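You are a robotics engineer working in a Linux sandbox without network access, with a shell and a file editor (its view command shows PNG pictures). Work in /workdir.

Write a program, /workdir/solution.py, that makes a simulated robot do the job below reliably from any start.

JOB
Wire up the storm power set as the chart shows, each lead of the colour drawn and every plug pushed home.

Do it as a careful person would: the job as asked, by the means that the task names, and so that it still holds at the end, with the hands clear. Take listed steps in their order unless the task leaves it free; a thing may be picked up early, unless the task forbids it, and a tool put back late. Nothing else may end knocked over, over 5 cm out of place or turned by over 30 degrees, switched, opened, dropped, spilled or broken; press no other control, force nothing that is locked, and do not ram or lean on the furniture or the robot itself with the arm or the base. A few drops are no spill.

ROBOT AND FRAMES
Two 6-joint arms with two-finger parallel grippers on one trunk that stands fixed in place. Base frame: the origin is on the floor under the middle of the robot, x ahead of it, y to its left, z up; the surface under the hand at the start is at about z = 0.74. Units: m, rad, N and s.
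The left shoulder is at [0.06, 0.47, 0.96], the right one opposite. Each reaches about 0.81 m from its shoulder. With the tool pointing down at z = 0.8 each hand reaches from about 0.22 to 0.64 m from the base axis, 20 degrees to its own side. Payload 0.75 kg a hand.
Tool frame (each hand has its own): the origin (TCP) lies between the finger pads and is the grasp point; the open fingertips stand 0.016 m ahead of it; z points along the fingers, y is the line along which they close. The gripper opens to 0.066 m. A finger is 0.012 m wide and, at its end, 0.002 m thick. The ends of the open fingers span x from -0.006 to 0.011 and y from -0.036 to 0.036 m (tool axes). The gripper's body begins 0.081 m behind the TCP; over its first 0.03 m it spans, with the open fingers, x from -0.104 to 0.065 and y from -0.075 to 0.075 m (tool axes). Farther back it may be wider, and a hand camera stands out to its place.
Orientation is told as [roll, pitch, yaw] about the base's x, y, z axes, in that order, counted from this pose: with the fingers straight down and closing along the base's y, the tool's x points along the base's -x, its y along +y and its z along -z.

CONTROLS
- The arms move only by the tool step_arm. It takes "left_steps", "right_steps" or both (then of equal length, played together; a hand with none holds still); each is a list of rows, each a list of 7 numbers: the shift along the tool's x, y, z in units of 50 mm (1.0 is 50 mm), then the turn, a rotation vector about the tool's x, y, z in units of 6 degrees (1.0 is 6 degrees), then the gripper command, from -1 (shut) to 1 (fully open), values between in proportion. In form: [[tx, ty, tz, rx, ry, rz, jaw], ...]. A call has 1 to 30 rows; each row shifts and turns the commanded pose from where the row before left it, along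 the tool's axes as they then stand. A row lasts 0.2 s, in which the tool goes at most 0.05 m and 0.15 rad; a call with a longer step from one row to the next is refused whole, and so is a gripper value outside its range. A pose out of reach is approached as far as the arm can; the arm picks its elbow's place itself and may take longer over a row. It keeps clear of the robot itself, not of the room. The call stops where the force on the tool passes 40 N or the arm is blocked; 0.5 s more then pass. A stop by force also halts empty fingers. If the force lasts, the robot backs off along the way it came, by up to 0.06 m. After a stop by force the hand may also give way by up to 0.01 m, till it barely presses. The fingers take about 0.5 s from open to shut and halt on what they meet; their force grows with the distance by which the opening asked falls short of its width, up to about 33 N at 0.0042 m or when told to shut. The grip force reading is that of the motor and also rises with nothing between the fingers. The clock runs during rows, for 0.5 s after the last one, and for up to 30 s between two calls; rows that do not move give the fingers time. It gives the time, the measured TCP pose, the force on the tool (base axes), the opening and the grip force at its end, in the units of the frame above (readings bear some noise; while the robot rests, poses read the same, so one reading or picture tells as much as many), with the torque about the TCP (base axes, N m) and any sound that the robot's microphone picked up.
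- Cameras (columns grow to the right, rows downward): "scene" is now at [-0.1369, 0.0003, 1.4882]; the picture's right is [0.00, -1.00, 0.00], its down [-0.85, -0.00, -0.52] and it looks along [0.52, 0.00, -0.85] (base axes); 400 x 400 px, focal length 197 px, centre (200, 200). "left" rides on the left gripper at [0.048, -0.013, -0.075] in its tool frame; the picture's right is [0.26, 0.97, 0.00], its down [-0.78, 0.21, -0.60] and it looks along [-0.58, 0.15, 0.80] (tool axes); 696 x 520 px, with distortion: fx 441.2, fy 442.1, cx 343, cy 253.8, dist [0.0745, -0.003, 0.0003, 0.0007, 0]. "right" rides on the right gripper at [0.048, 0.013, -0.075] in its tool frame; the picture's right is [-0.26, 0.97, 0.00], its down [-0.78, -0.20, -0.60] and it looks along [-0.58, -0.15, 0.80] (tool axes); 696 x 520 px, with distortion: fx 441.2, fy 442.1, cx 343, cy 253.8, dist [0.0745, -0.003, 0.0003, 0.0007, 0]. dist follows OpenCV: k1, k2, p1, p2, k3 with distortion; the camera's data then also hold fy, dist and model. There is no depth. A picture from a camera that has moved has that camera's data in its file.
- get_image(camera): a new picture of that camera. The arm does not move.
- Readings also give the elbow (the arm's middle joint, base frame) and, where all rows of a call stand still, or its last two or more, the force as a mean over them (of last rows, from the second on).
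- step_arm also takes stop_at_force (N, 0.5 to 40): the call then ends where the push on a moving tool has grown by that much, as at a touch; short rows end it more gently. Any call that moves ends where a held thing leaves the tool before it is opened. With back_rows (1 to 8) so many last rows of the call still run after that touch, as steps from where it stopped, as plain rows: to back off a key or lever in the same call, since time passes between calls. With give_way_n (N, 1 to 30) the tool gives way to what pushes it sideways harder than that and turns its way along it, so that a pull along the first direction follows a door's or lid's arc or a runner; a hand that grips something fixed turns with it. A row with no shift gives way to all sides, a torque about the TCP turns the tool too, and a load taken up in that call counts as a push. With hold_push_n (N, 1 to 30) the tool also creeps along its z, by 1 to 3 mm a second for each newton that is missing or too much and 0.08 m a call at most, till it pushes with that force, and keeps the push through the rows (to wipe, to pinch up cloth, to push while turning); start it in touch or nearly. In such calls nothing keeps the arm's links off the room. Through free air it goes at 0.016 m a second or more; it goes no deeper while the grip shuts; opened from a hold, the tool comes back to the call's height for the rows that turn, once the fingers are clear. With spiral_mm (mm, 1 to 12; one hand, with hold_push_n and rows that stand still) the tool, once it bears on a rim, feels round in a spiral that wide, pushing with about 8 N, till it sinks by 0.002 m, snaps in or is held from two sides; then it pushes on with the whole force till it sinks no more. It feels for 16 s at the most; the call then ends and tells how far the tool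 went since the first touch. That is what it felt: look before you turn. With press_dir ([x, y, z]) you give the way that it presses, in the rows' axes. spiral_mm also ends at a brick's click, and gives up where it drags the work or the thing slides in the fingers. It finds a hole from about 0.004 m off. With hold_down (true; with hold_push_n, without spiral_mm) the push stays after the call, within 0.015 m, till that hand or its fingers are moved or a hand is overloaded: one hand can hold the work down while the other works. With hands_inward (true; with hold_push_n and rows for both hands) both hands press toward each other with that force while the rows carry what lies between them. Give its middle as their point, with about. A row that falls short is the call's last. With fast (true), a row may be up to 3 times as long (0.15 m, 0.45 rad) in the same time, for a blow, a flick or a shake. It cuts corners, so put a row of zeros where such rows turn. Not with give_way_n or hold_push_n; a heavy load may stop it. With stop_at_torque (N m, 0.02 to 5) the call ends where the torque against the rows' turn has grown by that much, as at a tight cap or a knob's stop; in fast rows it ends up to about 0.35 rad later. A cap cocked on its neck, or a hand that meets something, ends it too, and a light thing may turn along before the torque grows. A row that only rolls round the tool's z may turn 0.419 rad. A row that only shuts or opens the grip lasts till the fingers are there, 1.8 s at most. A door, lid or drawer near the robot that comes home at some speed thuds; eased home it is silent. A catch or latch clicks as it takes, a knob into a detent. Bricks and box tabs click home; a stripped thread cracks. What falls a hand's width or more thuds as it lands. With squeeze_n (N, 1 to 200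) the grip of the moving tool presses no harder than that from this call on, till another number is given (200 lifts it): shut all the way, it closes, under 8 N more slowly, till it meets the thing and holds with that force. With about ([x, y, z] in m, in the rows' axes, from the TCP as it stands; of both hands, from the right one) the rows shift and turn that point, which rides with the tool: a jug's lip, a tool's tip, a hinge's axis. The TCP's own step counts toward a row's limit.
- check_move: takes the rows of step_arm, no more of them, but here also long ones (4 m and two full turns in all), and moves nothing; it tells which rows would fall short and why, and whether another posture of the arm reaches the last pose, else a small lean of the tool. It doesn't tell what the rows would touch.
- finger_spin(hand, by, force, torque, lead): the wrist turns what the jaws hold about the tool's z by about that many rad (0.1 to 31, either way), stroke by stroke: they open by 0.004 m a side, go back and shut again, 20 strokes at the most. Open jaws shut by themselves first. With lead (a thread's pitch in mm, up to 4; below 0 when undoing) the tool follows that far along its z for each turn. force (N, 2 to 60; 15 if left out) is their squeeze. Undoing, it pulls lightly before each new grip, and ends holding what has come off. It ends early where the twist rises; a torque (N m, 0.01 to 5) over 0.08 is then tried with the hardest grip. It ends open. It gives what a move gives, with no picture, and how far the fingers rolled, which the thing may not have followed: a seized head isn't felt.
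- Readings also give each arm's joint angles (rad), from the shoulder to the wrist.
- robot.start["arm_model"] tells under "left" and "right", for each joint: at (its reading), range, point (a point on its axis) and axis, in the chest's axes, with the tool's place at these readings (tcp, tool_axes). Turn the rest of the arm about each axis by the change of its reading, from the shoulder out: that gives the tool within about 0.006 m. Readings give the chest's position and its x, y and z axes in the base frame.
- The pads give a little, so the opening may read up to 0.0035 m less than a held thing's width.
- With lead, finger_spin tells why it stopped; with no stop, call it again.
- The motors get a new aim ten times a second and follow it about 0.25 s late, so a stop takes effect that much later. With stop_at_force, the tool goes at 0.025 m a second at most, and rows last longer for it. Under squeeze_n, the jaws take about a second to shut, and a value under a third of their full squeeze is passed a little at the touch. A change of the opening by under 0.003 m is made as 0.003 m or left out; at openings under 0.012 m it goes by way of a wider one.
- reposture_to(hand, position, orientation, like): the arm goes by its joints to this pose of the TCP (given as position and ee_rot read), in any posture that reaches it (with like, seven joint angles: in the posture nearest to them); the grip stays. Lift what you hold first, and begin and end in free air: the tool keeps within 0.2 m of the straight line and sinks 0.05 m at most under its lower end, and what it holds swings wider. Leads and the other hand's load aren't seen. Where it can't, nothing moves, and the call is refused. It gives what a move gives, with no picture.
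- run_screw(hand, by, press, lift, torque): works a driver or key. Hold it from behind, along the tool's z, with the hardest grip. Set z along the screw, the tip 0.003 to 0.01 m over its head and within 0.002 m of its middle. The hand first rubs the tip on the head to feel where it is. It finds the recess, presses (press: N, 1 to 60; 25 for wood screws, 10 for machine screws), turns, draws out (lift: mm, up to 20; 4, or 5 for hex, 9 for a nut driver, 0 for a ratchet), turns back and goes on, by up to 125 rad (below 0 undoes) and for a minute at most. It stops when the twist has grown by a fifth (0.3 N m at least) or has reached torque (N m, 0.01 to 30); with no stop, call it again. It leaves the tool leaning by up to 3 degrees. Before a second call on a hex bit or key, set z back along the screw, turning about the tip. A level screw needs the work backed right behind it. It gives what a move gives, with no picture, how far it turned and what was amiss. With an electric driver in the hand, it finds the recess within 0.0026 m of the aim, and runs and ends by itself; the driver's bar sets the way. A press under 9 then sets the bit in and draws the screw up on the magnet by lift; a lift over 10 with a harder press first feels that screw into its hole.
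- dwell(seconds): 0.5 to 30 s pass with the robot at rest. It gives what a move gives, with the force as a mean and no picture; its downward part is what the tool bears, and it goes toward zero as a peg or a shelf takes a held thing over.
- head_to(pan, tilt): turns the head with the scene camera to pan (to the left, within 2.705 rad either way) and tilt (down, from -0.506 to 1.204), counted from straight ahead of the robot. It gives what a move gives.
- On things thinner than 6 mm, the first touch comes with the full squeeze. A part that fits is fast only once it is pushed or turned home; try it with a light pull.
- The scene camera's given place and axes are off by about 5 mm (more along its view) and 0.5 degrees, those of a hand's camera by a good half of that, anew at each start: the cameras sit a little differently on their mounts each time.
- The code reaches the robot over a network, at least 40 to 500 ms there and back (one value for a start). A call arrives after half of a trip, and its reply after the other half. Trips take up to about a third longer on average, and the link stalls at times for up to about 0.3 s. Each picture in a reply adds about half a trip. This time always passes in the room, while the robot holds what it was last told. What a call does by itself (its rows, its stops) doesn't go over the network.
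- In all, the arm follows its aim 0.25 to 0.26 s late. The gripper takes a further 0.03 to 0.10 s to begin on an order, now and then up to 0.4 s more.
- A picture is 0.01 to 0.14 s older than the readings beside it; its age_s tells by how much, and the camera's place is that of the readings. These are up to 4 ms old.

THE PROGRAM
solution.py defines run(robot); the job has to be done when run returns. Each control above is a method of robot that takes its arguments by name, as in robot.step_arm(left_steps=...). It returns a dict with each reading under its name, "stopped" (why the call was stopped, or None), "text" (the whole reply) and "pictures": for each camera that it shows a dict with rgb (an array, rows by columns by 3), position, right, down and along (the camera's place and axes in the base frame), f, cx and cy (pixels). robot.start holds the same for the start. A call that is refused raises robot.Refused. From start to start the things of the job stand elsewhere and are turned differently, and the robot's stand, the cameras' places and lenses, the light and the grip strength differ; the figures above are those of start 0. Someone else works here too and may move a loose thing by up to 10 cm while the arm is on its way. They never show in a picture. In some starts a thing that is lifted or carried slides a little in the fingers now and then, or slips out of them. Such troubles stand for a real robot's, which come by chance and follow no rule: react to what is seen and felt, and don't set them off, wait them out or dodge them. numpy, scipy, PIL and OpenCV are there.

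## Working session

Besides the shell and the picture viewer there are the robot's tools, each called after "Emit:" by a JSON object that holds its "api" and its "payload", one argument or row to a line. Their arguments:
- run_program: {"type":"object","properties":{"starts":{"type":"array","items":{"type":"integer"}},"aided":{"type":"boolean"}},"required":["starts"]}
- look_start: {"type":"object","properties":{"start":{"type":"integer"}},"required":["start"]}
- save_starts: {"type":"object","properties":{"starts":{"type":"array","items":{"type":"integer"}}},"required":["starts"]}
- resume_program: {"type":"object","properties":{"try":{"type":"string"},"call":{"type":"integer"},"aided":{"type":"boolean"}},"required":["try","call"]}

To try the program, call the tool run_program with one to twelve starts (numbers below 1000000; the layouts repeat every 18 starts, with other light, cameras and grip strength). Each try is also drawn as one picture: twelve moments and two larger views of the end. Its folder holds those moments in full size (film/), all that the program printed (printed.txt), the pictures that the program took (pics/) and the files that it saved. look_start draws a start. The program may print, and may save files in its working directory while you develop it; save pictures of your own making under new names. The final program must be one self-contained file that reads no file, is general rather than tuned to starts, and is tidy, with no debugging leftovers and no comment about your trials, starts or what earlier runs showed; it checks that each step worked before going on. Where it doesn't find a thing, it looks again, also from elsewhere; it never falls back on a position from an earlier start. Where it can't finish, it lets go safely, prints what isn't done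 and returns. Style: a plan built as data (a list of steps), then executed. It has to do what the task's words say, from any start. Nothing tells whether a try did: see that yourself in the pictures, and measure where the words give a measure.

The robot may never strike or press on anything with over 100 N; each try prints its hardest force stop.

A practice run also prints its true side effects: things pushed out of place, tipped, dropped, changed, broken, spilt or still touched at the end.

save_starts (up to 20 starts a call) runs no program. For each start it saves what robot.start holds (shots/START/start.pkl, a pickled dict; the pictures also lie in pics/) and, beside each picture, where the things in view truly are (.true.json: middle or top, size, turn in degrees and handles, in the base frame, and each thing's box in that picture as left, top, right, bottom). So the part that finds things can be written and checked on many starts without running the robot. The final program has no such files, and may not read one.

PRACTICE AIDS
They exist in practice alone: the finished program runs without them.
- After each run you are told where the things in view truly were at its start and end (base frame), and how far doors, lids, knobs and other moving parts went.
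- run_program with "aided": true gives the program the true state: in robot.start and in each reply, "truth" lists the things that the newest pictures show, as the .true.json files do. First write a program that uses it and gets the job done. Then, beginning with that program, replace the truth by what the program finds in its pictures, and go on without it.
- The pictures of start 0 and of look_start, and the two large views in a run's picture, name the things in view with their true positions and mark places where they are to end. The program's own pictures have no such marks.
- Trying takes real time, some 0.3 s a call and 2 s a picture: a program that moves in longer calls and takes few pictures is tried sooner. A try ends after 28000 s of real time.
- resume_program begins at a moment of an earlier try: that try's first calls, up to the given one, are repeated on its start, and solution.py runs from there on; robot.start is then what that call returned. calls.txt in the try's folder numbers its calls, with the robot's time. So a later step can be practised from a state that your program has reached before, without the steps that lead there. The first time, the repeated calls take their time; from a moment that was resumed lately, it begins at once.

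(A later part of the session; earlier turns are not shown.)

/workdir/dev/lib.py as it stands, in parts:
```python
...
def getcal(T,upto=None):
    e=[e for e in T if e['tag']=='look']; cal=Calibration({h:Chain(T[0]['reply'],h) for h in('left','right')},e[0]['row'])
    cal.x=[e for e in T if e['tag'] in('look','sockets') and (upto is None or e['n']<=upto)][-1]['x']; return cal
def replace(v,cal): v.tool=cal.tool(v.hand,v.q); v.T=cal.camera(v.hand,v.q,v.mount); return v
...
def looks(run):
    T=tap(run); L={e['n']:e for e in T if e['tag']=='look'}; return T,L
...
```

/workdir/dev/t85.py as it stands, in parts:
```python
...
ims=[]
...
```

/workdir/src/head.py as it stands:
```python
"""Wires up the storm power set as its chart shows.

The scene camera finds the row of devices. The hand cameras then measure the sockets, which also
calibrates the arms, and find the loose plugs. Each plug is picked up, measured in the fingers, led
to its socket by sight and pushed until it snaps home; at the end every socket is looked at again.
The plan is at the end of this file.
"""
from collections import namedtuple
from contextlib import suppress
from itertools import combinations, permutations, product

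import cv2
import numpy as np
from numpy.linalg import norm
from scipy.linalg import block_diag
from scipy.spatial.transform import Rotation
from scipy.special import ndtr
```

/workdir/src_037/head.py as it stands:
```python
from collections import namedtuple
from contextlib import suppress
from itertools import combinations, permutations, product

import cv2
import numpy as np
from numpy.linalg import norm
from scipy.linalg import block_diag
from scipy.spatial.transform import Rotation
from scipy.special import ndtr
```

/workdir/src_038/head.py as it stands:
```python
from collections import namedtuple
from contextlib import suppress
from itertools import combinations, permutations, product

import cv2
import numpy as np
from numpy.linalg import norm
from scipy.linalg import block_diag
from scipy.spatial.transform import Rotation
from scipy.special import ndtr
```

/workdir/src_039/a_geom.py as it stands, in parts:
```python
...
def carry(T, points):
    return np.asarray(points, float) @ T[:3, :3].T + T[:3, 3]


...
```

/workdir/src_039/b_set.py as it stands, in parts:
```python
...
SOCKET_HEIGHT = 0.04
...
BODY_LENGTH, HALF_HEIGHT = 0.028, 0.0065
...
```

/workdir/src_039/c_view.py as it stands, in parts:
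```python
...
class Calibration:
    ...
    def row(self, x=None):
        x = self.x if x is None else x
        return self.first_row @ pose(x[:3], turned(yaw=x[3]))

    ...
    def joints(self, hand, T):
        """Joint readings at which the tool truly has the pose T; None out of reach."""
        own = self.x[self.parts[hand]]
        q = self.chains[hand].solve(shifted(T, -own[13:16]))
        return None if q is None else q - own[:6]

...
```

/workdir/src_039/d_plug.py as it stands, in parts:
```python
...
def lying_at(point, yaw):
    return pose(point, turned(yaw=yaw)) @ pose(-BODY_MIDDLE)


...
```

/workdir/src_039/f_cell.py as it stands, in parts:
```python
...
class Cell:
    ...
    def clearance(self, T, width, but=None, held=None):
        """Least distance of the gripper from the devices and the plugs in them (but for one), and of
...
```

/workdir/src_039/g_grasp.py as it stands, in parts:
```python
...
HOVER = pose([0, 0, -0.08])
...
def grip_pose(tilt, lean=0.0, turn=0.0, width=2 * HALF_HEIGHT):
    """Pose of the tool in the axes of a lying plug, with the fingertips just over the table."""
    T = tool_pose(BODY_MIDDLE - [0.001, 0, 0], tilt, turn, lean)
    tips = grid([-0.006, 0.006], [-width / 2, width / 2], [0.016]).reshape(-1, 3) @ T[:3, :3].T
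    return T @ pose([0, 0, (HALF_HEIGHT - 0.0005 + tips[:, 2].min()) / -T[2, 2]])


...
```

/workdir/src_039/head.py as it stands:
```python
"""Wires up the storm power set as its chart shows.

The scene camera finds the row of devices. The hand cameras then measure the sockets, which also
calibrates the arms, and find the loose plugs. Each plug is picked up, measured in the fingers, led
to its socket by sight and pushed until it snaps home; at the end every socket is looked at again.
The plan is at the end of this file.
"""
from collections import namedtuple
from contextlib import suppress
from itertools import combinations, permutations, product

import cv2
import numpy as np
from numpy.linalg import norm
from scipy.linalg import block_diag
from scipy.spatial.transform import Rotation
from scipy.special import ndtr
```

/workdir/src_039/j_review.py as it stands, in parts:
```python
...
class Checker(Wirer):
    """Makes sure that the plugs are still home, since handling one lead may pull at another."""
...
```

Emit:
{"api": "run_program", "payload": {
  "starts": [276,277,278,279,280,281,282,283,284,285,286,287]
}}

```text
start 276: the program ran to its end; ended at 789 s after 431 calls; force stops 0; side effects: none; picture: runs/039_start276/film.png
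truly, at the start (base frame, m): red lead middle [0.252, 0.21, 0.743]; green lead middle [0.303, -0.244, 0.758]; green plug middle [0.372, -0.155, 0.746], turned -3.0 degrees; black lead middle [0.306, 0.139, 0.742]; black plug middle [0.395, 0.03, 0.746], turned -150.0 degrees; black plug middle [0.353, 0.007, 0.746], turned -151.0 degrees; red lead middle [0.437, -0.495, 0.742]; red plug middle [0.367, -0.38, 0.746], turned 33.0 degrees; red plug middle [0.408, -0.355, 0.746], turned 33.0 degrees; white lead middle [0.438, -0.145, 0.742]; white plug middle [0.428, -0.261, 0.746], turned 163.0 degrees; black lead middle [0.267, -0.452, 0.742]; wiring chart middle [0.771, -0.169, 0.918], turned -87.0 degrees
truly, at the end (base frame, m): red lead middle [0.392, 0.107, 0.764]; red plug middle [0.484, 0.255, 0.78], turned -90.0 degrees; green lead middle [0.384, -0.255, 0.772]; black lead middle [0.385, 0.082, 0.756]; black plug middle [0.484, 0.215, 0.78], turned -90.0 degrees; red lead middle [0.394, -0.398, 0.761]; red plug middle [0.484, -0.515, 0.78], turned -90.0 degrees; white lead middle [0.4, -0.036, 0.77]; black lead middle [0.373, -0.408, 0.759]; black plug middle [0.484, -0.555, 0.78], turned -90.0 degrees
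All twelve plugs are home.

start 277: the program ran to its end; ended at 834 s after 486 calls; force stops 0; side effects: none; picture: runs/039_start277/film.png
truly, at the start (base frame, m): red lead middle [0.351, 0.31, 0.742]; red plug middle [0.363, 0.17, 0.746], turned 175.0 degrees; red plug middle [0.315, 0.174, 0.746], turned 175.0 degrees; green lead middle [0.287, -0.149, 0.742]; green plug middle [0.348, -0.05, 0.746], turned -20.0 degrees; black lead middle [0.479, 0.287, 0.742]; black plug middle [0.469, 0.147, 0.746], turned 166.0 degrees; black plug middle [0.422, 0.159, 0.746], turned 166.0 degrees; red lead middle [0.476, -0.31, 0.742]; red plug middle [0.436, -0.181, 0.746], turned 17.0 degrees; red plug middle [0.482, -0.167, 0.746], turned 17.0 degrees; white lead middle [0.509, 0.03, 0.742]; white plug middle [0.496, -0.09, 0.746], turned 149.0 degrees; white plug middle [0.455, -0.064, 0.746], turned 149.0 degrees; black lead middle [0.36, -0.38, 0.742]; black plug middle [0.339, -0.241, 0.746], turned -1.0 degrees
truly, at the end (base frame, m): red lead middle [0.423, 0.254, 0.758]; red plug middle [0.533, 0.405, 0.78], turned -90.0 degrees; green lead middle [0.428, -0.117, 0.759]; black lead middle [0.467, 0.231, 0.759]; black plug middle [0.533, 0.365, 0.78], turned -90.0 degrees; red lead middle [0.459, -0.254, 0.761]; white lead middle [0.465, 0.116, 0.768]; black lead middle [0.422, -0.254, 0.758]
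All twelve plugs are home.

start 278: the program ran to its end; ended at 1090 s after 503 calls; force stops 0; side effects: none; picture: runs/039_start278/film.png
truly, at the start (base frame, m): red lead middle [0.363, 0.342, 0.742]; red plug middle [0.322, 0.208, 0.746], turned 153.0 degrees; red plug middle [0.279, 0.23, 0.746], turned 153.0 degrees; green lead middle [0.316, 0.024, 0.742]; green plug middle [0.281, 0.136, 0.746], turned 5.0 degrees; green plug middle [0.329, 0.141, 0.746], turned 5.0 degrees; black lead middle [0.446, 0.295, 0.742]; black plug middle [0.433, 0.155, 0.746], turned 157.0 degrees; black plug middle [0.388, 0.174, 0.746], turned 157.0 degrees; red lead middle [0.336, -0.36, 0.743]; red plug middle [0.397, -0.231, 0.746], turned -32.0 degrees; red plug middle [0.433, -0.263, 0.746], turned -31.0 degrees; white lead middle [0.407, 0.031, 0.742]; white plug middle [0.438, -0.082, 0.746], turned -176.0 degrees; white plug middle [0.39, -0.085, 0.746], turned -177.0 degrees; black lead middle [0.289, -0.42, 0.743]
truly, at the end (base frame, m): red lead middle [0.376, 0.211, 0.758]; red plug middle [0.484, 0.355, 0.78], turned -90.0 degrees; green lead middle [0.385, -0.165, 0.757]; black lead middle [0.387, 0.187, 0.754]; black plug middle [0.484, 0.315, 0.78], turned -90.0 degrees; red lead middle [0.376, -0.262, 0.754]; white lead middle [0.399, 0.059, 0.769]; black lead middle [0.388, -0.306, 0.758]
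All twelve plugs are home.

start 279: the program ran to its end; ended at 843 s after 474 calls; force stops 0; side effects: none; picture: runs/039_start279/film.png
truly, at the start (base frame, m): red lead middle [0.316, 0.347, 0.742]; red plug middle [0.361, 0.215, 0.746], turned -171.0 degrees; green lead middle [0.334, -0.123, 0.755]; green plug middle [0.338, -0.028, 0.746], turned -10.0 degrees; black lead middle [0.487, 0.382, 0.742]; black plug middle [0.48, 0.239, 0.746], turned 156.0 degrees; black plug middle [0.436, 0.258, 0.746], turned 156.0 degrees; red lead middle [0.511, -0.393, 0.742]; red plug middle [0.473, -0.258, 0.746], turned 6.0 degrees; white lead middle [0.504, -0.023, 0.742]; white plug middle [0.502, -0.14, 0.746], turned 168.0 degrees; white plug middle [0.455, -0.129, 0.746], turned 168.0 degrees; black lead middle [0.315, -0.323, 0.742]; black plug middle [0.315, -0.182, 0.746], turned -10.0 degrees; black plug middle [0.362, -0.19, 0.746], turned -10.0 degrees
truly, at the end (base frame, m): red lead middle [0.426, 0.257, 0.757]; red plug middle [0.534, 0.405, 0.78], turned -90.0 degrees; green lead middle [0.435, -0.135, 0.769]; black lead middle [0.435, 0.242, 0.758]; black plug middle [0.534, 0.365, 0.78], turned -90.0 degrees; red lead middle [0.434, -0.24, 0.759]; white lead middle [0.476, 0.122, 0.764]; black lead middle [0.423, -0.254, 0.758]
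All twelve plugs are home.

start 280: the program ran to its end; ended at 912 s after 514 calls; force stops 0; side effects: none; picture: runs/039_start280/film.png
truly, at the start (base frame, m): red lead middle [0.321, 0.278, 0.743]; red plug middle [0.253, 0.155, 0.746], turned 159.0 degrees; green lead middle [0.325, -0.072, 0.742]; green plug middle [0.266, 0.029, 0.746], turned 19.0 degrees; black lead middle [0.373, 0.226, 0.743]; black plug middle [0.414, 0.094, 0.746], turned -173.0 degrees; black plug middle [0.368, 0.085, 0.747], turned -175.0 degrees; red lead middle [0.361, -0.386, 0.743]; red plug middle [0.406, -0.254, 0.746], turned -26.0 degrees; red plug middle [0.449, -0.276, 0.746], turned -28.0 degrees; white lead middle [0.366, 0.021, 0.743]; white plug middle [0.388, -0.095, 0.746], turned 179.0 degrees; white plug middle [0.339, -0.093, 0.747], turned 179.0 degrees; black lead middle [0.28, -0.498, 0.743]; black plug middle [0.262, -0.353, 0.746], turned 1.0 degrees; black plug middle [0.291, -0.367, 0.747], turned 9.0 degrees
truly, at the end (base frame, m): red lead middle [0.429, 0.174, 0.772]; red plug middle [0.484, 0.305, 0.78], turned -89.0 degrees; green lead middle [0.406, -0.208, 0.768]; black lead middle [0.379, 0.11, 0.756]; black plug middle [0.484, 0.265, 0.78], turned -90.0 degrees; red lead middle [0.376, -0.318, 0.754]; red plug middle [0.483, -0.465, 0.78], turned -90.0 degrees; white lead middle [0.378, 0.017, 0.76]; black lead middle [0.402, -0.353, 0.76]; black plug middle [0.484, -0.505, 0.78], turned -90.0 degrees
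All twelve plugs are home.

start 281: the program ran to its end; ended at 688 s after 421 calls; force stops 0; side effects: none; picture: runs/039_start281/film.png
truly, at the start (base frame, m): red lead middle [0.268, 0.325, 0.74]; red plug middle [0.344, 0.207, 0.746], turned -157.0 degrees; red plug middle [0.3, 0.188, 0.746], turned -157.0 degrees; green lead middle [0.307, -0.137, 0.742]; green plug middle [0.311, -0.02, 0.746], turned -14.0 degrees; green plug middle [0.358, -0.031, 0.746], turned -14.0 degrees; black lead middle [0.468, 0.363, 0.742]; black plug middle [0.45, 0.221, 0.746], turned 153.0 degrees; black plug middle [0.407, 0.243, 0.746], turned 153.0 degrees; red lead middle [0.478, -0.36, 0.742]; red plug middle [0.4, -0.244, 0.746], turned 24.0 degrees; red plug middle [0.443, -0.224, 0.746], turned 24.0 degrees; white lead middle [0.412, 0.01, 0.742]; white plug middle [0.497, -0.07, 0.746], turned -145.0 degrees; white plug middle [0.458, -0.098, 0.746], turned -145.0 degrees; black lead middle [0.338, -0.367, 0.742]
truly, at the end (base frame, m): red lead middle [0.423, 0.256, 0.759]; red plug middle [0.533, 0.405, 0.78], turned -90.0 degrees; green lead middle [0.428, -0.122, 0.761]; black lead middle [0.436, 0.243, 0.761]; black plug middle [0.534, 0.365, 0.78], turned -91.0 degrees; red lead middle [0.444, -0.249, 0.761]; white lead middle [0.427, 0.118, 0.761]; black lead middle [0.423, -0.259, 0.76]
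All twelve plugs are home.

start 282: the program ran to its end; ended at 902 s after 480 calls; force stops 0; side effects: none; picture: runs/039_start282/film.png
truly, at the start (base frame, m): red lead middle [0.288, 0.216, 0.742]; red plug middle [0.343, 0.087, 0.746], turned -167.0 degrees; red plug middle [0.296, 0.076, 0.746], turned -167.0 degrees; green lead middle [0.365, -0.155, 0.742]; green plug middle [0.311, -0.05, 0.746], turned 15.0 degrees; green plug middle [0.358, -0.038, 0.746], turned 15.0 degrees; black lead middle [0.367, 0.248, 0.742]; black plug middle [0.461, 0.144, 0.746], turned -147.0 degrees; black plug middle [0.421, 0.119, 0.746], turned -147.0 degrees; red lead middle [0.435, -0.474, 0.742]; red plug middle [0.457, -0.335, 0.746], turned 1.0 degrees; white lead middle [0.436, -0.106, 0.742]; white plug middle [0.482, -0.214, 0.746], turned -169.0 degrees; white plug middle [0.435, -0.223, 0.746], turned -169.0 degrees; black lead middle [0.306, -0.394, 0.742]; black plug middle [0.291, -0.255, 0.746], turned -4.0 degrees
truly, at the end (base frame, m): red lead middle [0.425, 0.153, 0.76]; red plug middle [0.534, 0.305, 0.78], turned -90.0 degrees; green lead middle [0.427, -0.222, 0.762]; black lead middle [0.424, 0.111, 0.756]; black plug middle [0.533, 0.265, 0.78], turned -90.0 degrees; red lead middle [0.424, -0.314, 0.757]; red plug middle [0.534, -0.465, 0.78], turned -90.0 degrees; white lead middle [0.427, 0.022, 0.761]; black lead middle [0.423, -0.353, 0.758]; black plug middle [0.534, -0.505, 0.78], turned -90.0 degrees
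All twelve plugs are home.

start 283: the program ran to its end; ended at 960 s after 498 calls; force stops 1, the hardest at 51 N; side effects: none; picture: runs/039_start283/film.png
truly, at the start (base frame, m): red lead middle [0.244, 0.24, 0.742]; red plug middle [0.286, 0.107, 0.746], turned -172.0 degrees; green lead middle [0.301, -0.234, 0.742]; green plug middle [0.301, -0.117, 0.746], turned 12.0 degrees; black lead middle [0.469, 0.162, 0.742]; black plug middle [0.463, 0.019, 0.746], turned 144.0 degrees; black plug middle [0.424, 0.048, 0.746], turned 144.0 degrees; red lead middle [0.4, -0.469, 0.742]; red plug middle [0.376, -0.331, 0.746], turned 0.0 degrees; red plug middle [0.424, -0.331, 0.746], turned 0.0 degrees; white lead middle [0.444, -0.108, 0.742]; white plug middle [0.465, -0.224, 0.746], turned 178.0 degrees; white plug middle [0.417, -0.222, 0.746], turned 178.0 degrees; black lead middle [0.311, -0.49, 0.742]; black plug middle [0.289, -0.352, 0.746], turned -1.0 degrees; black plug middle [0.337, -0.352, 0.746], turned -1.0 degrees
truly, at the end (base frame, m): red lead middle [0.374, 0.155, 0.758]; red plug middle [0.484, 0.305, 0.78], turned -90.0 degrees; green lead middle [0.39, -0.232, 0.771]; black lead middle [0.417, 0.137, 0.76]; black plug middle [0.484, 0.265, 0.78], turned -90.0 degrees; red lead middle [0.392, -0.346, 0.758]; red plug middle [0.484, -0.465, 0.78], turned -90.0 degrees; white lead middle [0.448, 0.028, 0.768]; black lead middle [0.373, -0.357, 0.758]; black plug middle [0.484, -0.505, 0.78], turned -90.0 degrees
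All twelve plugs are home.

start 284: the program ran to its end; ended at 890 s after 482 calls; force stops 0; side effects: none; picture: runs/039_start284/film.png
truly, at the start (base frame, m): red lead middle [0.324, 0.218, 0.742]; red plug middle [0.352, 0.08, 0.746], turned -178.0 degrees; red plug middle [0.304, 0.079, 0.746], turned -178.0 degrees; green lead middle [0.307, -0.151, 0.742]; green plug middle [0.295, -0.034, 0.746], turned -6.0 degrees; green plug middle [0.343, -0.04, 0.746], turned -6.0 degrees; black lead middle [0.492, 0.181, 0.742]; black plug middle [0.498, 0.038, 0.746], turned 162.0 degrees; black plug middle [0.453, 0.053, 0.746], turned 162.0 degrees; red lead middle [0.43, -0.395, 0.742]; red plug middle [0.394, -0.259, 0.746], turned 5.0 degrees; red plug middle [0.442, -0.255, 0.746], turned 5.0 degrees; white lead middle [0.414, -0.01, 0.742]; white plug middle [0.486, -0.103, 0.746], turned -154.0 degrees; white plug middle [0.442, -0.124, 0.746], turned -154.0 degrees; black lead middle [0.307, -0.447, 0.742]
truly, at the end (base frame, m): red lead middle [0.424, 0.152, 0.758]; red plug middle [0.533, 0.305, 0.78], turned -90.0 degrees; green lead middle [0.427, -0.219, 0.76]; black lead middle [0.444, 0.115, 0.756]; black plug middle [0.534, 0.265, 0.78], turned -90.0 degrees; red lead middle [0.431, -0.322, 0.76]; red plug middle [0.533, -0.465, 0.78], turned -90.0 degrees; white lead middle [0.427, 0.018, 0.763]; black lead middle [0.423, -0.353, 0.759]; black plug middle [0.534, -0.505, 0.78], turned -90.0 degrees
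All twelve plugs are home.

start 285: the program ran to its end; ended at 4113 s after 1932 calls; force stops 1, the hardest at 40 N; side effects: none; picture: runs/039_start285/film.png
truly, at the start (base frame, m): red lead middle [0.339, 0.24, 0.742]; red plug middle [0.353, 0.102, 0.746], turned 180.0 degrees; red plug middle [0.305, 0.103, 0.746], turned 175.0 degrees; green lead middle [0.347, -0.225, 0.742]; green plug middle [0.357, -0.12, 0.746], turned 27.0 degrees; black lead middle [0.405, 0.246, 0.744]; black plug middle [0.494, 0.137, 0.746], turned -153.0 degrees; black plug middle [0.452, 0.114, 0.746], turned -155.0 degrees; red lead middle [0.516, -0.424, 0.742]; red plug middle [0.463, -0.312, 0.746], turned 38.0 degrees; red plug middle [0.5, -0.282, 0.746], turned 38.0 degrees; white lead middle [0.508, -0.085, 0.742]; white plug middle [0.509, -0.203, 0.746], turned 165.0 degrees; white plug middle [0.463, -0.191, 0.746], turned 165.0 degrees; black lead middle [0.343, -0.433, 0.742]; black plug middle [0.338, -0.293, 0.746], turned -8.0 degrees
truly, at the end (base frame, m): red lead middle [0.425, 0.154, 0.756]; red plug middle [0.534, 0.0, 0.78], turned -90.0 degrees; green lead middle [0.44, -0.187, 0.758]; green plug middle [0.531, -0.12, 0.78], turned -90.0 degrees; green plug middle [0.53, -0.314, 0.78], turned -94.0 degrees; black lead middle [0.433, 0.14, 0.756]; black plug middle [0.533, -0.04, 0.78], turned -90.0 degrees; red lead middle [0.471, -0.325, 0.756]; red plug middle [0.534, -0.16, 0.78], turned -90.0 degrees; red plug middle [0.534, -0.465, 0.78], turned -90.0 degrees; white lead middle [0.438, 0.034, 0.753]; white plug middle [0.53, 0.115, 0.78], turned -90.0 degrees; white plug middle [0.357, -0.097, 0.748],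 turned 15.0 degrees; black lead middle [0.423, -0.353, 0.757]; black plug middle [0.534, -0.2, 0.78], turned -90.0 degrees; black plug middle [0.534, -0.505, 0.78], turned -90.0 degrees
Step connect failed: the white plug keeps rolling onto its side
Step connect failed: the white plug isn't where it was
Step connect failed: the white plug keeps rolling onto its side
Step connect failed: the white plug isn't where it was
Step connect failed: this is taking too long
Not done: no plug is home in LAMP.

start 286: the program ran to its end; ended at 861 s after 511 calls; force stops 0; side effects: none; picture: runs/039_start286/film.png
truly, at the start (base frame, m): red lead middle [0.267, 0.188, 0.74]; green lead middle [0.344, -0.21, 0.742]; green plug middle [0.369, -0.095, 0.746], turned 0.0 degrees; black lead middle [0.497, 0.237, 0.742]; black plug middle [0.512, 0.095, 0.746], turned 165.0 degrees; black plug middle [0.466, 0.107, 0.746], turned 165.0 degrees; red lead middle [0.519, -0.378, 0.742]; red plug middle [0.479, -0.252, 0.746], turned 22.0 degrees; red plug middle [0.524, -0.234, 0.746], turned 22.0 degrees; white lead middle [0.482, 0.001, 0.742]; white plug middle [0.479, -0.116, 0.746], turned 166.0 degrees; white plug middle [0.432, -0.105, 0.746], turned 166.0 degrees; black lead middle [0.317, -0.458, 0.742]; black plug middle [0.314, -0.318, 0.746], turned -9.0 degrees; black plug middle [0.362, -0.325, 0.746], turned -9.0 degrees; wiring chart middle [0.781, -0.226, 0.918], turned -97.0 degrees
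truly, at the end (base frame, m): red lead middle [0.426, 0.154, 0.754]; red plug middle [0.534, 0.305, 0.78], turned -90.0 degrees; green lead middle [0.428, -0.223, 0.762]; black lead middle [0.454, 0.105, 0.758]; black plug middle [0.533, 0.265, 0.78], turned -90.0 degrees; red lead middle [0.436, -0.343, 0.756]; red plug middle [0.534, -0.465, 0.78], turned -90.0 degrees; white lead middle [0.46, 0.031, 0.767]; black lead middle [0.423, -0.356, 0.758]; black plug middle [0.534, -0.505, 0.78], turned -90.0 degrees
All twelve plugs are home.

start 287: the program ran to its end; ended at 784 s after 435 calls; force stops 0; side effects: none; picture: runs/039_start287/film.png
truly, at the start (base frame, m): red lead middle [0.41, 0.355, 0.742]; red plug middle [0.364, 0.223, 0.746], turned 151.0 degrees; red plug middle [0.322, 0.246, 0.746], turned 151.0 degrees; green lead middle [0.35, 0.014, 0.742]; green plug middle [0.31, 0.122, 0.746], turned 13.0 degrees; green plug middle [0.357, 0.133, 0.746], turned 13.0 degrees; black lead middle [0.523, 0.367, 0.772]; black plug middle [0.496, 0.238, 0.746], turned 156.0 degrees; black plug middle [0.452, 0.258, 0.746], turned 156.0 degrees; red lead middle [0.472, -0.324, 0.742]; red plug middle [0.411, -0.204, 0.746], turned 27.0 degrees; red plug middle [0.453, -0.182, 0.746], turned 27.0 degrees; white lead middle [0.466, 0.142, 0.742]; white plug middle [0.429, 0.03, 0.746], turned 150.0 degrees; white plug middle [0.388, 0.054, 0.746], turned 150.0 degrees; black lead middle [0.344, -0.26, 0.742]
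truly, at the end (base frame, m): red lead middle [0.433, 0.309, 0.768]; red plug middle [0.534, 0.455, 0.78], turned -90.0 degrees; green lead middle [0.427, -0.066, 0.761]; black lead middle [0.442, 0.276, 0.771]; black plug middle [0.534, 0.415, 0.78], turned -90.0 degrees; red lead middle [0.437, -0.192, 0.76]; white lead middle [0.465, 0.172, 0.768]; black lead middle [0.422, -0.207, 0.759]
All twelve plugs are home.
```

```bash
cd /workdir && ls runs/039_start285 && head -12 runs/039_start285/calls.txt | cut -c1-250 && ls runs/039_start285/pics/*.png | wc -l && ls runs/039_start285/pics/*.png | xargs -n1 basename | sort -n | tr '\n' ' ' | cut -c1-2500
```

```text
calls.txt
film
film.png
pics
printed.txt
solution.py
1 2.4 s reposture_to
2 4.3 s reposture_to
3 5.6 s head_to
4 5.8 s get_image
5 11.0 s step_arm
6 11.2 s get_image
7 14.8 s step_arm
8 15.0 s get_image
9 17.3 s step_arm
10 17.5 s get_image
11 20.9 s step_arm
12 21.1 s get_image
370
000_left.png 000_right.png 000_scene.png 005_scene.png 008_left.png 010_left.png 013_left.png 015_left.png 018_left.png 020_left.png 023_left.png 026_left.png 030_right.png 033_right.png 035_right.png 038_right.png 040_right.png 043_right.png 046_right.png 049_right.png 052_right.png 056_left.png 059_left.png 070_left.png 074_left.png 077_left.png 095_left.png 098_left.png 108_left.png 113_left.png 115_left.png 131_left.png 133_left.png 145_left.png 150_left.png 152_left.png 169_left.png 179_left.png 184_left.png 186_left.png 201_right.png 222_left.png 224_left.png 234_left.png 239_left.png 241_left.png 251_left.png 269_right.png 271_right.png 290_right.png 308_right.png 310_right.png 312_right.png 314_right.png 327_right.png 329_right.png 347_right.png 369_right.png 373_left.png 376_right.png 379_left.png 392_left.png 395_right.png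 398_left.png 402_right.png 420_right.png 439_right.png 442_left.png 446_right.png 449_left.png 461_left.png 465_right.png 468_left.png 470_left.png 472_left.png 475_right.png 478_left.png 492_left.png 494_left.png 497_right.png 500_left.png 504_right.png 507_left.png 510_right.png 530_right.png 533_left.png 536_right.png 539_left.png 552_left.png 555_right.png 575_right.png 594_right.png 613_right.png 615_right.png 625_right.png 629_right.png 631_right.png 648_right.png 650_right.png 663_right.png 667_right.png 669_right.png 686_right.png 697_right.png 701_right.png 703_right.png 722_right.png 734_right.png 738_right.png 740_right.png 755_right.png 765_right.png 774_right.png 783_right.png 792_right.png 794_right.png 806_right.png 812_right.png 814_right.png 827_right.png 836_right.png 840_right.png 842_right.png 858_right.png 860_right.png 862_right.png 865_left.png 867_left.png 869_left.png 872_right.png 875_left.png 878_right.png 881_left.png 884_right.png 886_right.png 889_right.png 908_right.png 925_right.png 928_left.png 931_right.png 935_left.png 948_right.png 950_right.png 967_right.png 987_right.png 990_left.png 993_right.png 996_left.png 1009_right.png 1011_right.png 1029_right.png 1031_right.png 1033_right.png 1035_right.png 1054_right.png 1073_right.png 1076_left.png 1080_right.png 1083_left.png 1096_right.png 1099_left.png 1102_right.png 1105_left.png 1108_right.png 1110_right.png 1112_right.png 1130_right.png 1149_right.png 1152_left.png 1155_right.png 1158_left.png 1170_right.png 1173_left.png 1177_right.png 1180_left.png 1183_right.png 1185_right.png 1187_right.png 1206_right.png 1225_right.png 1228_left.png 123
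```

View /workdir/runs/039_start285/film.png

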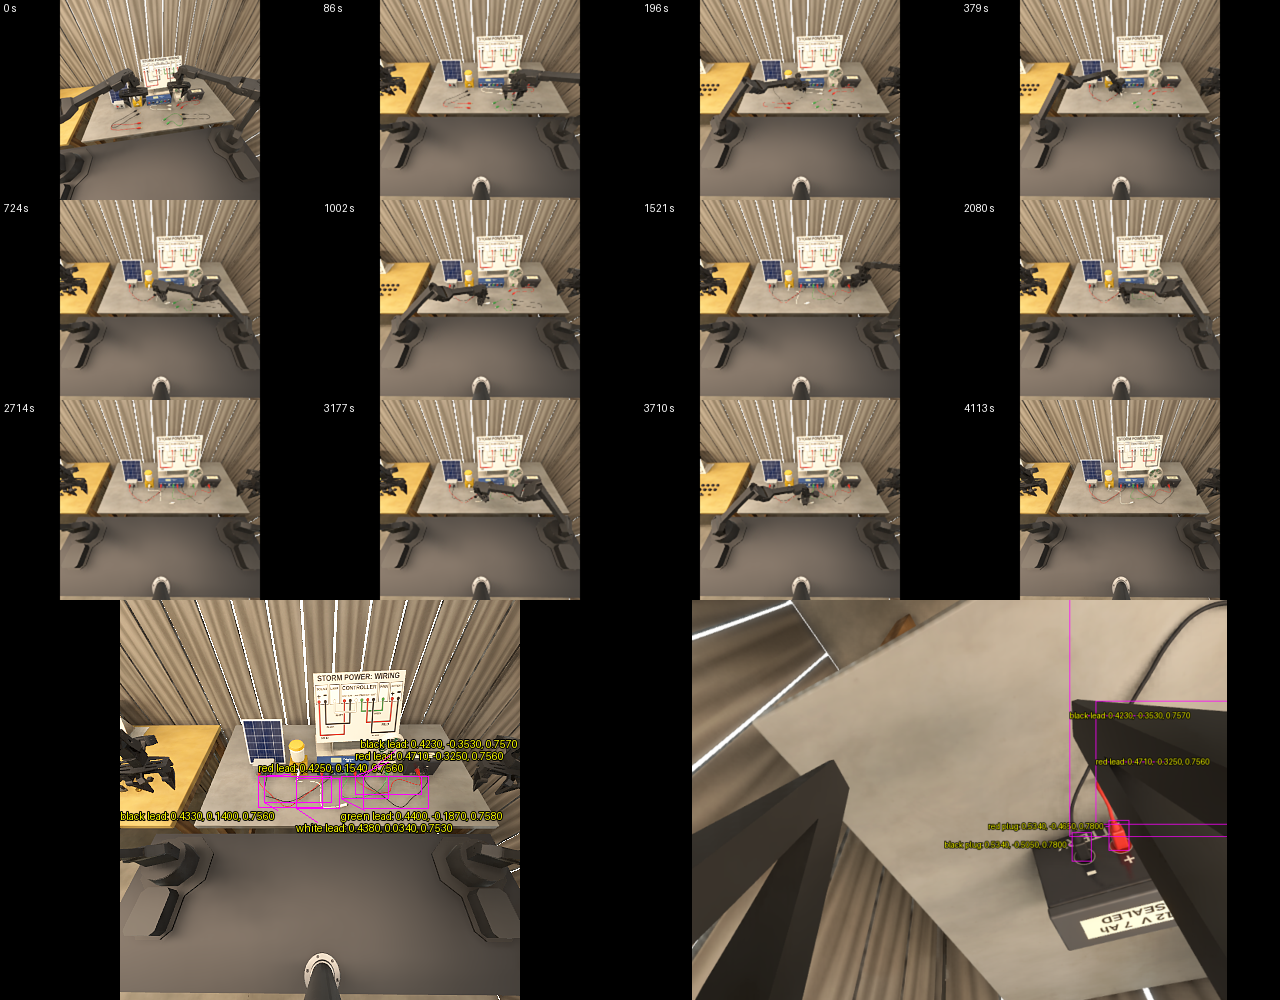

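```bash
cd /workdir && cat > dev/v9.py <<'E'
# pictures of a final-build run by number
import sys,os,glob,cv2,numpy as np
k=float(os.environ.get('K',0.45)); C=int(os.environ.get('C',5)); ims=[]
for a in sys.argv[1:]:
    run,ns=a.split(':'); run='/workdir/runs/'+run.replace('s','_start')
    fs={int(os.path.basename(f).split('_')[0]):f for f in glob.glob(run+'/pics/*.png')}
    sel=[]
    for n in ns.split(','):
        if '-' in n: lo,hi=map(int,n.split('-')); sel+=[i for i in sorted(fs) if lo<=i<=hi]
        else: sel.append(int(n))
    for n in sel:
        im=cv2.resize(cv2.imread(fs[n])[::-1,::-1],(int(696*k),int(520*k)),interpolation=cv2.INTER_AREA).copy(); cv2.putText(im,run[-3:]+' '+os.path.basename(fs[n])[:-4],(2,14),0,.5,(0,255,255)); ims.append(im)
while len(ims)%C: ims.append(ims[0]*0)
cv2.imwrite('/workdir/v/a.png',np.vstack([np.hstack(ims[j:j+C]) for j in range(0,len(ims),C)]))
E
python3 dev/v9.py 039s285:201-402
```

```text
(no output)
```

View /workdir/v/a.png

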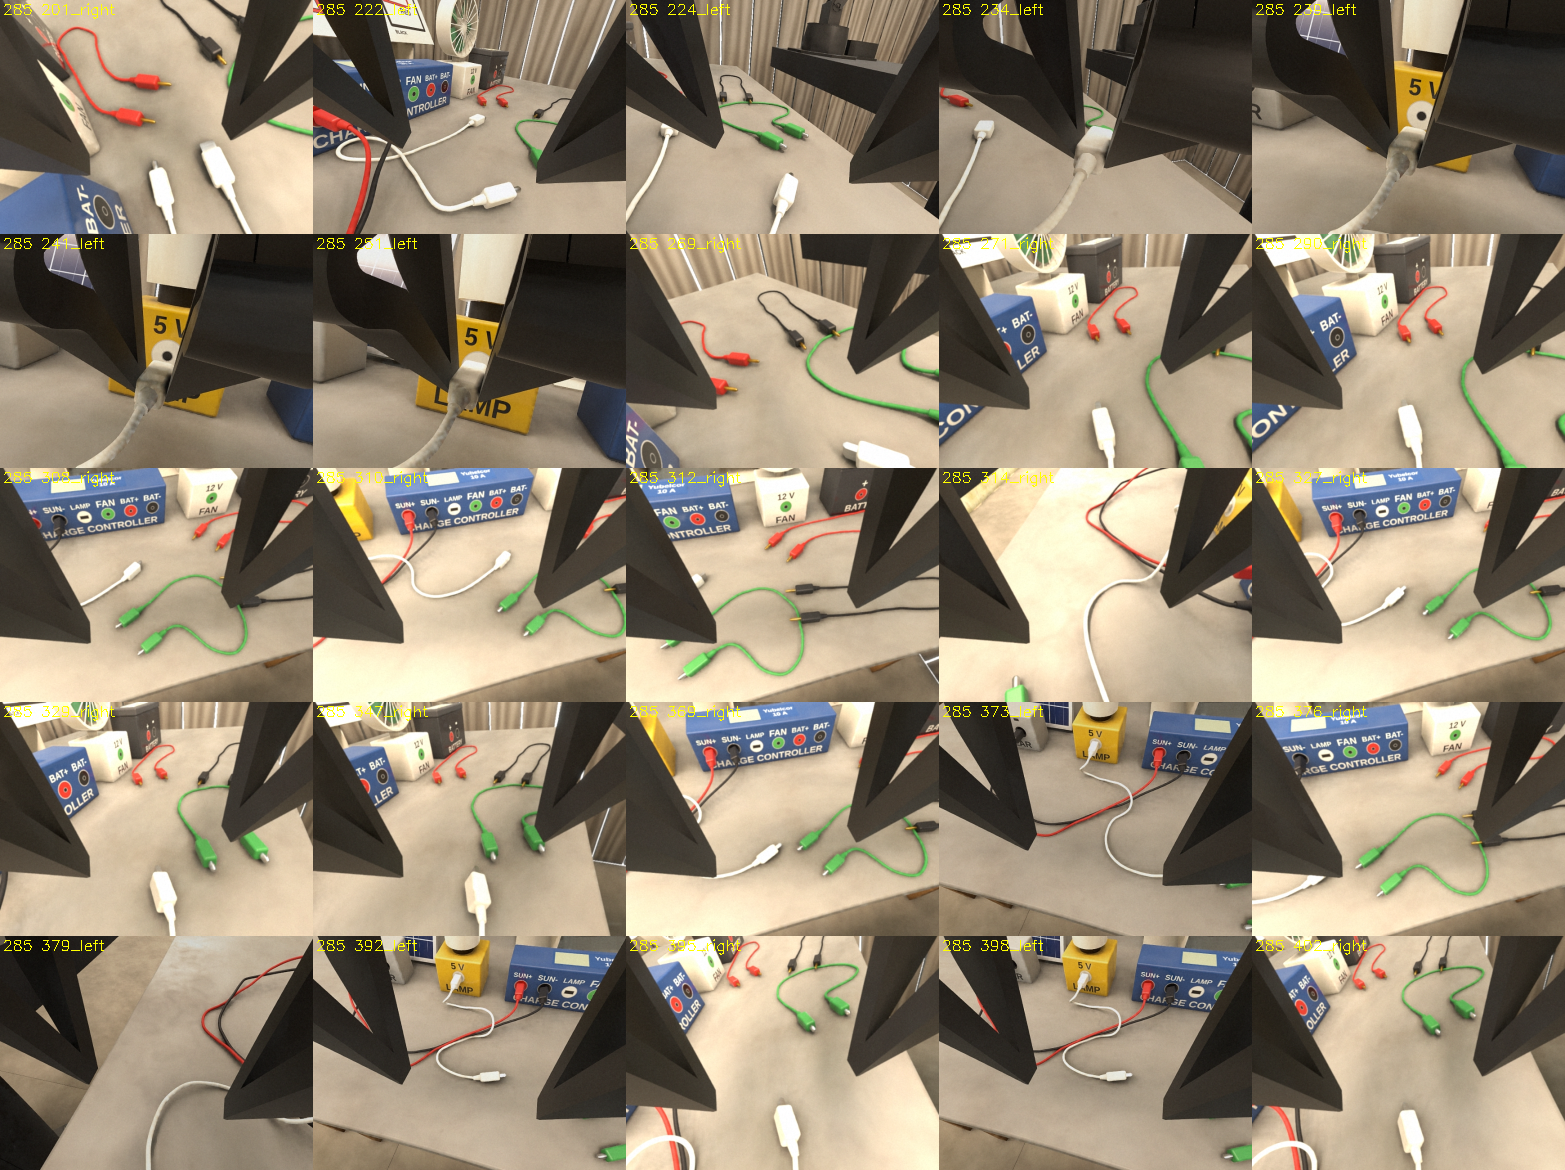

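```bash
cd /workdir && cat dev/e12.py; sed -n '265,335p' runs/039_start285/calls.txt | tr '\n' ';'; cat dev/t95.py | head -20
```

```text
import re as _re, os as _os
def restore(robot,src,n):
    T=[]
    with open('/workdir/runs/%s/tap.pkl'%src,'rb') as f:
        while True:
            try: T.append(_pk.load(f))
            except Exception: break
    now=dict(robot.start); robot=Tap(robot); CAP[0]=now['clock']+400
    robot.start=dict(T[0]['reply']); w=Checker(robot)
    last={}
    for e in T:
        if e['tag']=='call' and e['n']<=n: last.update(e['reply'])
    last.update(now); last['heard']=None
    for h in w.hands.values():
        h.take(last); h.aim=h.aim_for(h.q,0); h.adrift=True
    w.cal=Calibration({k:h.chain for k,h in w.hands.items()},[e for e in T if e['tag']=='look'][-1]['row'])
    w.cal.x=[e for e in T if e['tag'] in('look','sockets') and e['n']<=n][-1]['x']; w.cal.add=lambda *a:None
    for l in open('/workdir/runs/%s/log.txt'%src):
        m=_re.match(r'\[(\d+)\]\s+in (.*)',l)
        if m and int(m[1])<=n: w.plugged.add(m[2].strip())
    for e in T:
        if e['n']>n: break
        if e['tag']=='look': hn=e['view']['hand']
        if e['tag']=='lined':
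            w.seats[e['name']]=Seat(Grasp(w.hands[hn],0.4,0,0),Plug(*e['held']),e['roll'],e['socket']@pose([0,*e['aside']],turned(e['roll'])))
    return w
def run(robot):
    w=restore(robot,'034_start162',340)
    w.last_seen[LEAD_OF['LAMP']]=carry(w.cal.row(),[-0.16,0.01,-0.033])
    attempt(w,'recover')
    attempt(w,'connect',LEAD_OF['LAMP'])
    say('END',max(h.reply["clock"] for h in w.hands.values()))
265 490.3 s step_arm;266 492.2 s step_arm;267 494.9 s step_arm;268 495.0 s get_image;269 497.1 s step_arm;270 497.2 s get_image;271 499.7 s step_arm;272 499.8 s get_image;273 505.5 s step_arm;274 505.7 s get_image;275 507.4 s step_arm;276 508.9 s step_arm;277 510.2 s step_arm;278 511.5 s step_arm;279 513.4 s step_arm;280 515.5 s step_arm;281 517.3 s step_arm;282 521.2 s step_arm;283 522.7 s step_arm;284 524.8 s step_arm;285 529.1 s step_arm;286 529.3 s get_image;287 534.2 s step_arm;288 534.4 s get_image;289 540.4 s step_arm;290 542.0 s step_arm;291 543.2 s step_arm;292 544.5 s step_arm;293 546.0 s step_arm;294 548.3 s step_arm;295 549.8 s step_arm;296 551.7 s step_arm;297 554.2 s step_arm;298 555.7 s step_arm;299 557.0 s step_arm;300 558.3 s step_arm;301 559.8 s step_arm;302 561.3 s step_arm;303 563.2 s step_arm;304 564.5 s step_arm;305 564.7 s get_image;306 570.3 s step_arm;307 571.8 s step_arm;308 572.9 s step_arm;309 574.2 s step_arm;310 576.1 s step_arm;311 578.0 s step_arm;312 579.3 s step_arm;313 580.7 s step_arm;314 584.2 s step_arm;315 586.1 s step_arm;316 587.4 s step_arm;317 589.3 s step_arm;318 592.1 s step_arm;319 593.6 s step_arm;320 594.9 s step_arm;321 596.0 s step_arm;322 597.6 s step_arm;323 599.1 s step_arm;324 601.2 s step_arm;325 604.3 s step_arm;326 604.5 s get_image;327 608.8 s step_arm;328 613.2 s step_arm;329 613.3 s get_image;330 617.8 s step_arm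;331 621.2 s step_arm;332 621.5 s get_image;333 626.2 s step_arm;334 631.4 s step_arm;335 631.5 s get_image;from t84 import *
import lib,re
lib.say=say; lib.note=note
ims=[]
for run in sys.argv[1:]:
    run=run.replace('s','_start'); T,L=looks(run); lines=open(f'/workdir/runs/{run}/log.txt').read().split('\n')
    plugged=set(); lead=None
    for l in lines:
        m=re.match(r'\[(\d+)\]\s+in (.*)',l)
        if m: plugged.add(m[2])
        m=re.match(r'\[(\d+)\]\s+EMPTY (.*)',l)
        if m: plugged.discard(m[2])
        m=re.search(r"ends=\('(.*?)'",l)
        if m: lead=LEAD_OF[m[1]]
        m=re.match(r'\[(\d+)\] tug (\w+) \[(.*?)\] \[(.*?)\] (\S+) \[(.*?)\]',l)
        if m:
            n=int(m[1]); w=Checker(R(T[0]['reply'])); w.cal=getcal(T,n); w.plugged=set(plugged)
            point=carry(w.cal.row(),np.array(m[3].split(),float)/1e3)
            fs=[Plug(*p) for e in T if e['tag']=='found' and e['n']<=n and e['colour']==lead.colour for p in e['plugs']]
            w.loose=[p for p in fs if norm(middle(p)-point)<0.01][-1:]
```

```bash
cd /workdir && python3 - <<'E'
import cv2,glob,os,numpy as np
run='runs/039_start285'
fs={int(os.path.basename(f).split('_')[0]):f for f in glob.glob(run+'/pics/*.png')}
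ims=[]
for n in [201,222,224,234,269,271,290,329,347,395,402,420,439,510,530,555,575,594]:
    im=cv2.imread(fs[n])[::-1,::-1]
    c=im[260:520,230:490] if n not in (201,222,234,269) else {201:im[260:520,300:560],222:im[240:500,260:520],234:im[200:460,0:260],269:im[260:520,420:680]}[n]
    c=c.copy(); cv2.putText(c,str(n),(2,14),0,.5,(0,0,255)); ims.append(c)
cv2.imwrite('v/a.png',np.vstack([np.hstack(ims[j:j+6]) for j in range(0,18,6)]))
E
```

```text
(no output)
```

View /workdir/v/a.png

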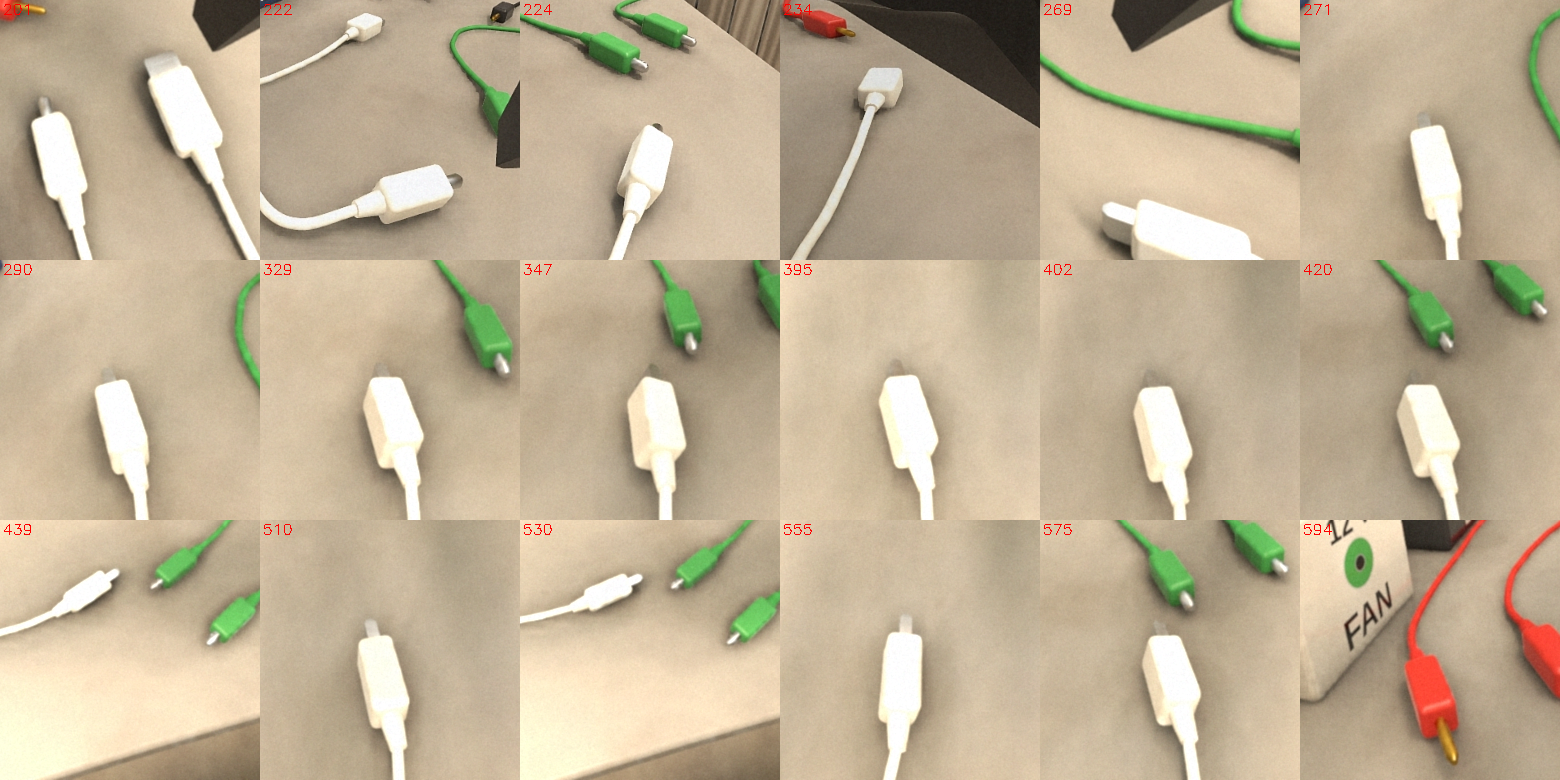

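Emit:
{"api": "save_starts", "payload": {
  "starts": [285]
}}

```text
shots/285: start.pkl, pics/000_scene.true.json, pics/000_right.true.json, pics/000_left.true.json
```

```bash
cd /workdir/dev && cat t84.py | head -20; cat > t96.py <<'E'
from lib import *
class R:
    def __init__(s,st): s.start=st
T,L=looks('038_start269'); w=Checker(R(T[0]['reply'])); w.cal=getcal(T); w.plugged={'lamp','SUN+','SUN-','solar +','solar -'}
print(w.cal.row()[:3,3])
for tilt in (0.35,0.2,0):
  for lean in (0.7,0.8,0.9,1.0):
    P=lying_at(carry(w.cal.row(),[-0.15,0,HALF_HEIGHT-SOCKET_HEIGHT]),0)
    print(tilt,lean,'%.1f'%(1e3*w.clearance(P@grip_pose(tilt,lean),0.029)),end=' | ')
  print()
for h in w.hands.values():
  for lean in (0.8,-0.8):
    for y in (-0.12,-0.04,0.04):
      print(h.name,lean,y,[(int(np.degrees(yaw))) for yaw in np.arange(-6,6)*np.pi/6 if all(w.joints(h,lying_at(carry(w.cal.row(),[-0.15,y,HALF_HEIGHT-SOCKET_HEIGHT]),yaw)@grip_pose(0.35,lean)@X) is not None for X in (np.eye(4),HOVER))])
E
python3 t96.py
```

```text
# barrel first: costs in all layouts; which lead lies on top
from lib import *
RUNS='033s144 030s127 033s146 033s147 033s148 033s149 033s150 033s151 033s152 030s135 033s154 030s137 033s156 033s157 030s122 030s123 033s160 030s125'.split()
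class R:
    def __init__(s,st): s.start=st
def setup(run):
    run=run.replace('s','_start'); T,L=looks(run)
    end=min([int(l[1:l.index(']')]) for l in open(f'/workdir/runs/{run}/log.txt') if '##### connect' in l])
    w=Checker(R(T[0]['reply'])); w.cal=getcal(T,end)
    ns=sorted({e['n'] for e in T if e['tag']=='found' and e['n']<=end})
    for e in T:
        if e['tag']=='found' and e['n']<=end: w.remember([Plug(*p) for p in e['plugs']])
    return run,T,L,w,ns
def say(*a): pass
def note(*a,**k): pass
if __name__=='__main__':
  for r in RUNS:
    run,T,L,w,ns=setup(r); lead=LEAD_OF['lamp']; w.plugged={'SUN+','SUN-','solar +','solar -'}
    o=[]
    for p in sorted(w.plugs_of(lead),key=lambda p:p.kind):
[0.55 0.05 0.78]
0.35 0.7 17.6 | 0.35 0.8 7.1 | 0.35 0.9 -3.4 | 0.35 1.0 -13.9 | 
0.2 0.7 23.2 | 0.2 0.8 12.2 | 0.2 0.9 1.1 | 0.2 1.0 -9.9 | 
0 0.7 28.3 | 0 0.8 16.9 | 0 0.9 5.3 | 0 1.0 -6.4 | 
left 0.8 -0.12 [-90]
left 0.8 -0.04 [-150, -119, -90, -59]
left 0.8 0.04 [-180, -150, -119, -90, -59, -29]
left -0.8 -0.12 [-29, 0]
left -0.8 -0.04 [-59, -29, 0, 29, 59]
left -0.8 0.04 [-59, -29, 0, 29, 59, 90]
right 0.8 -0.12 [-90, -59, -29, 0, 29, 59]
right 0.8 -0.04 [-29, 0, 29, 59]
right 0.8 0.04 [29]
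right -0.8 -0.12 [-180, 29, 59, 90, 119, 150]
right -0.8 -0.04 [59, 90, 119, 150]
right -0.8 0.04 [90]
```

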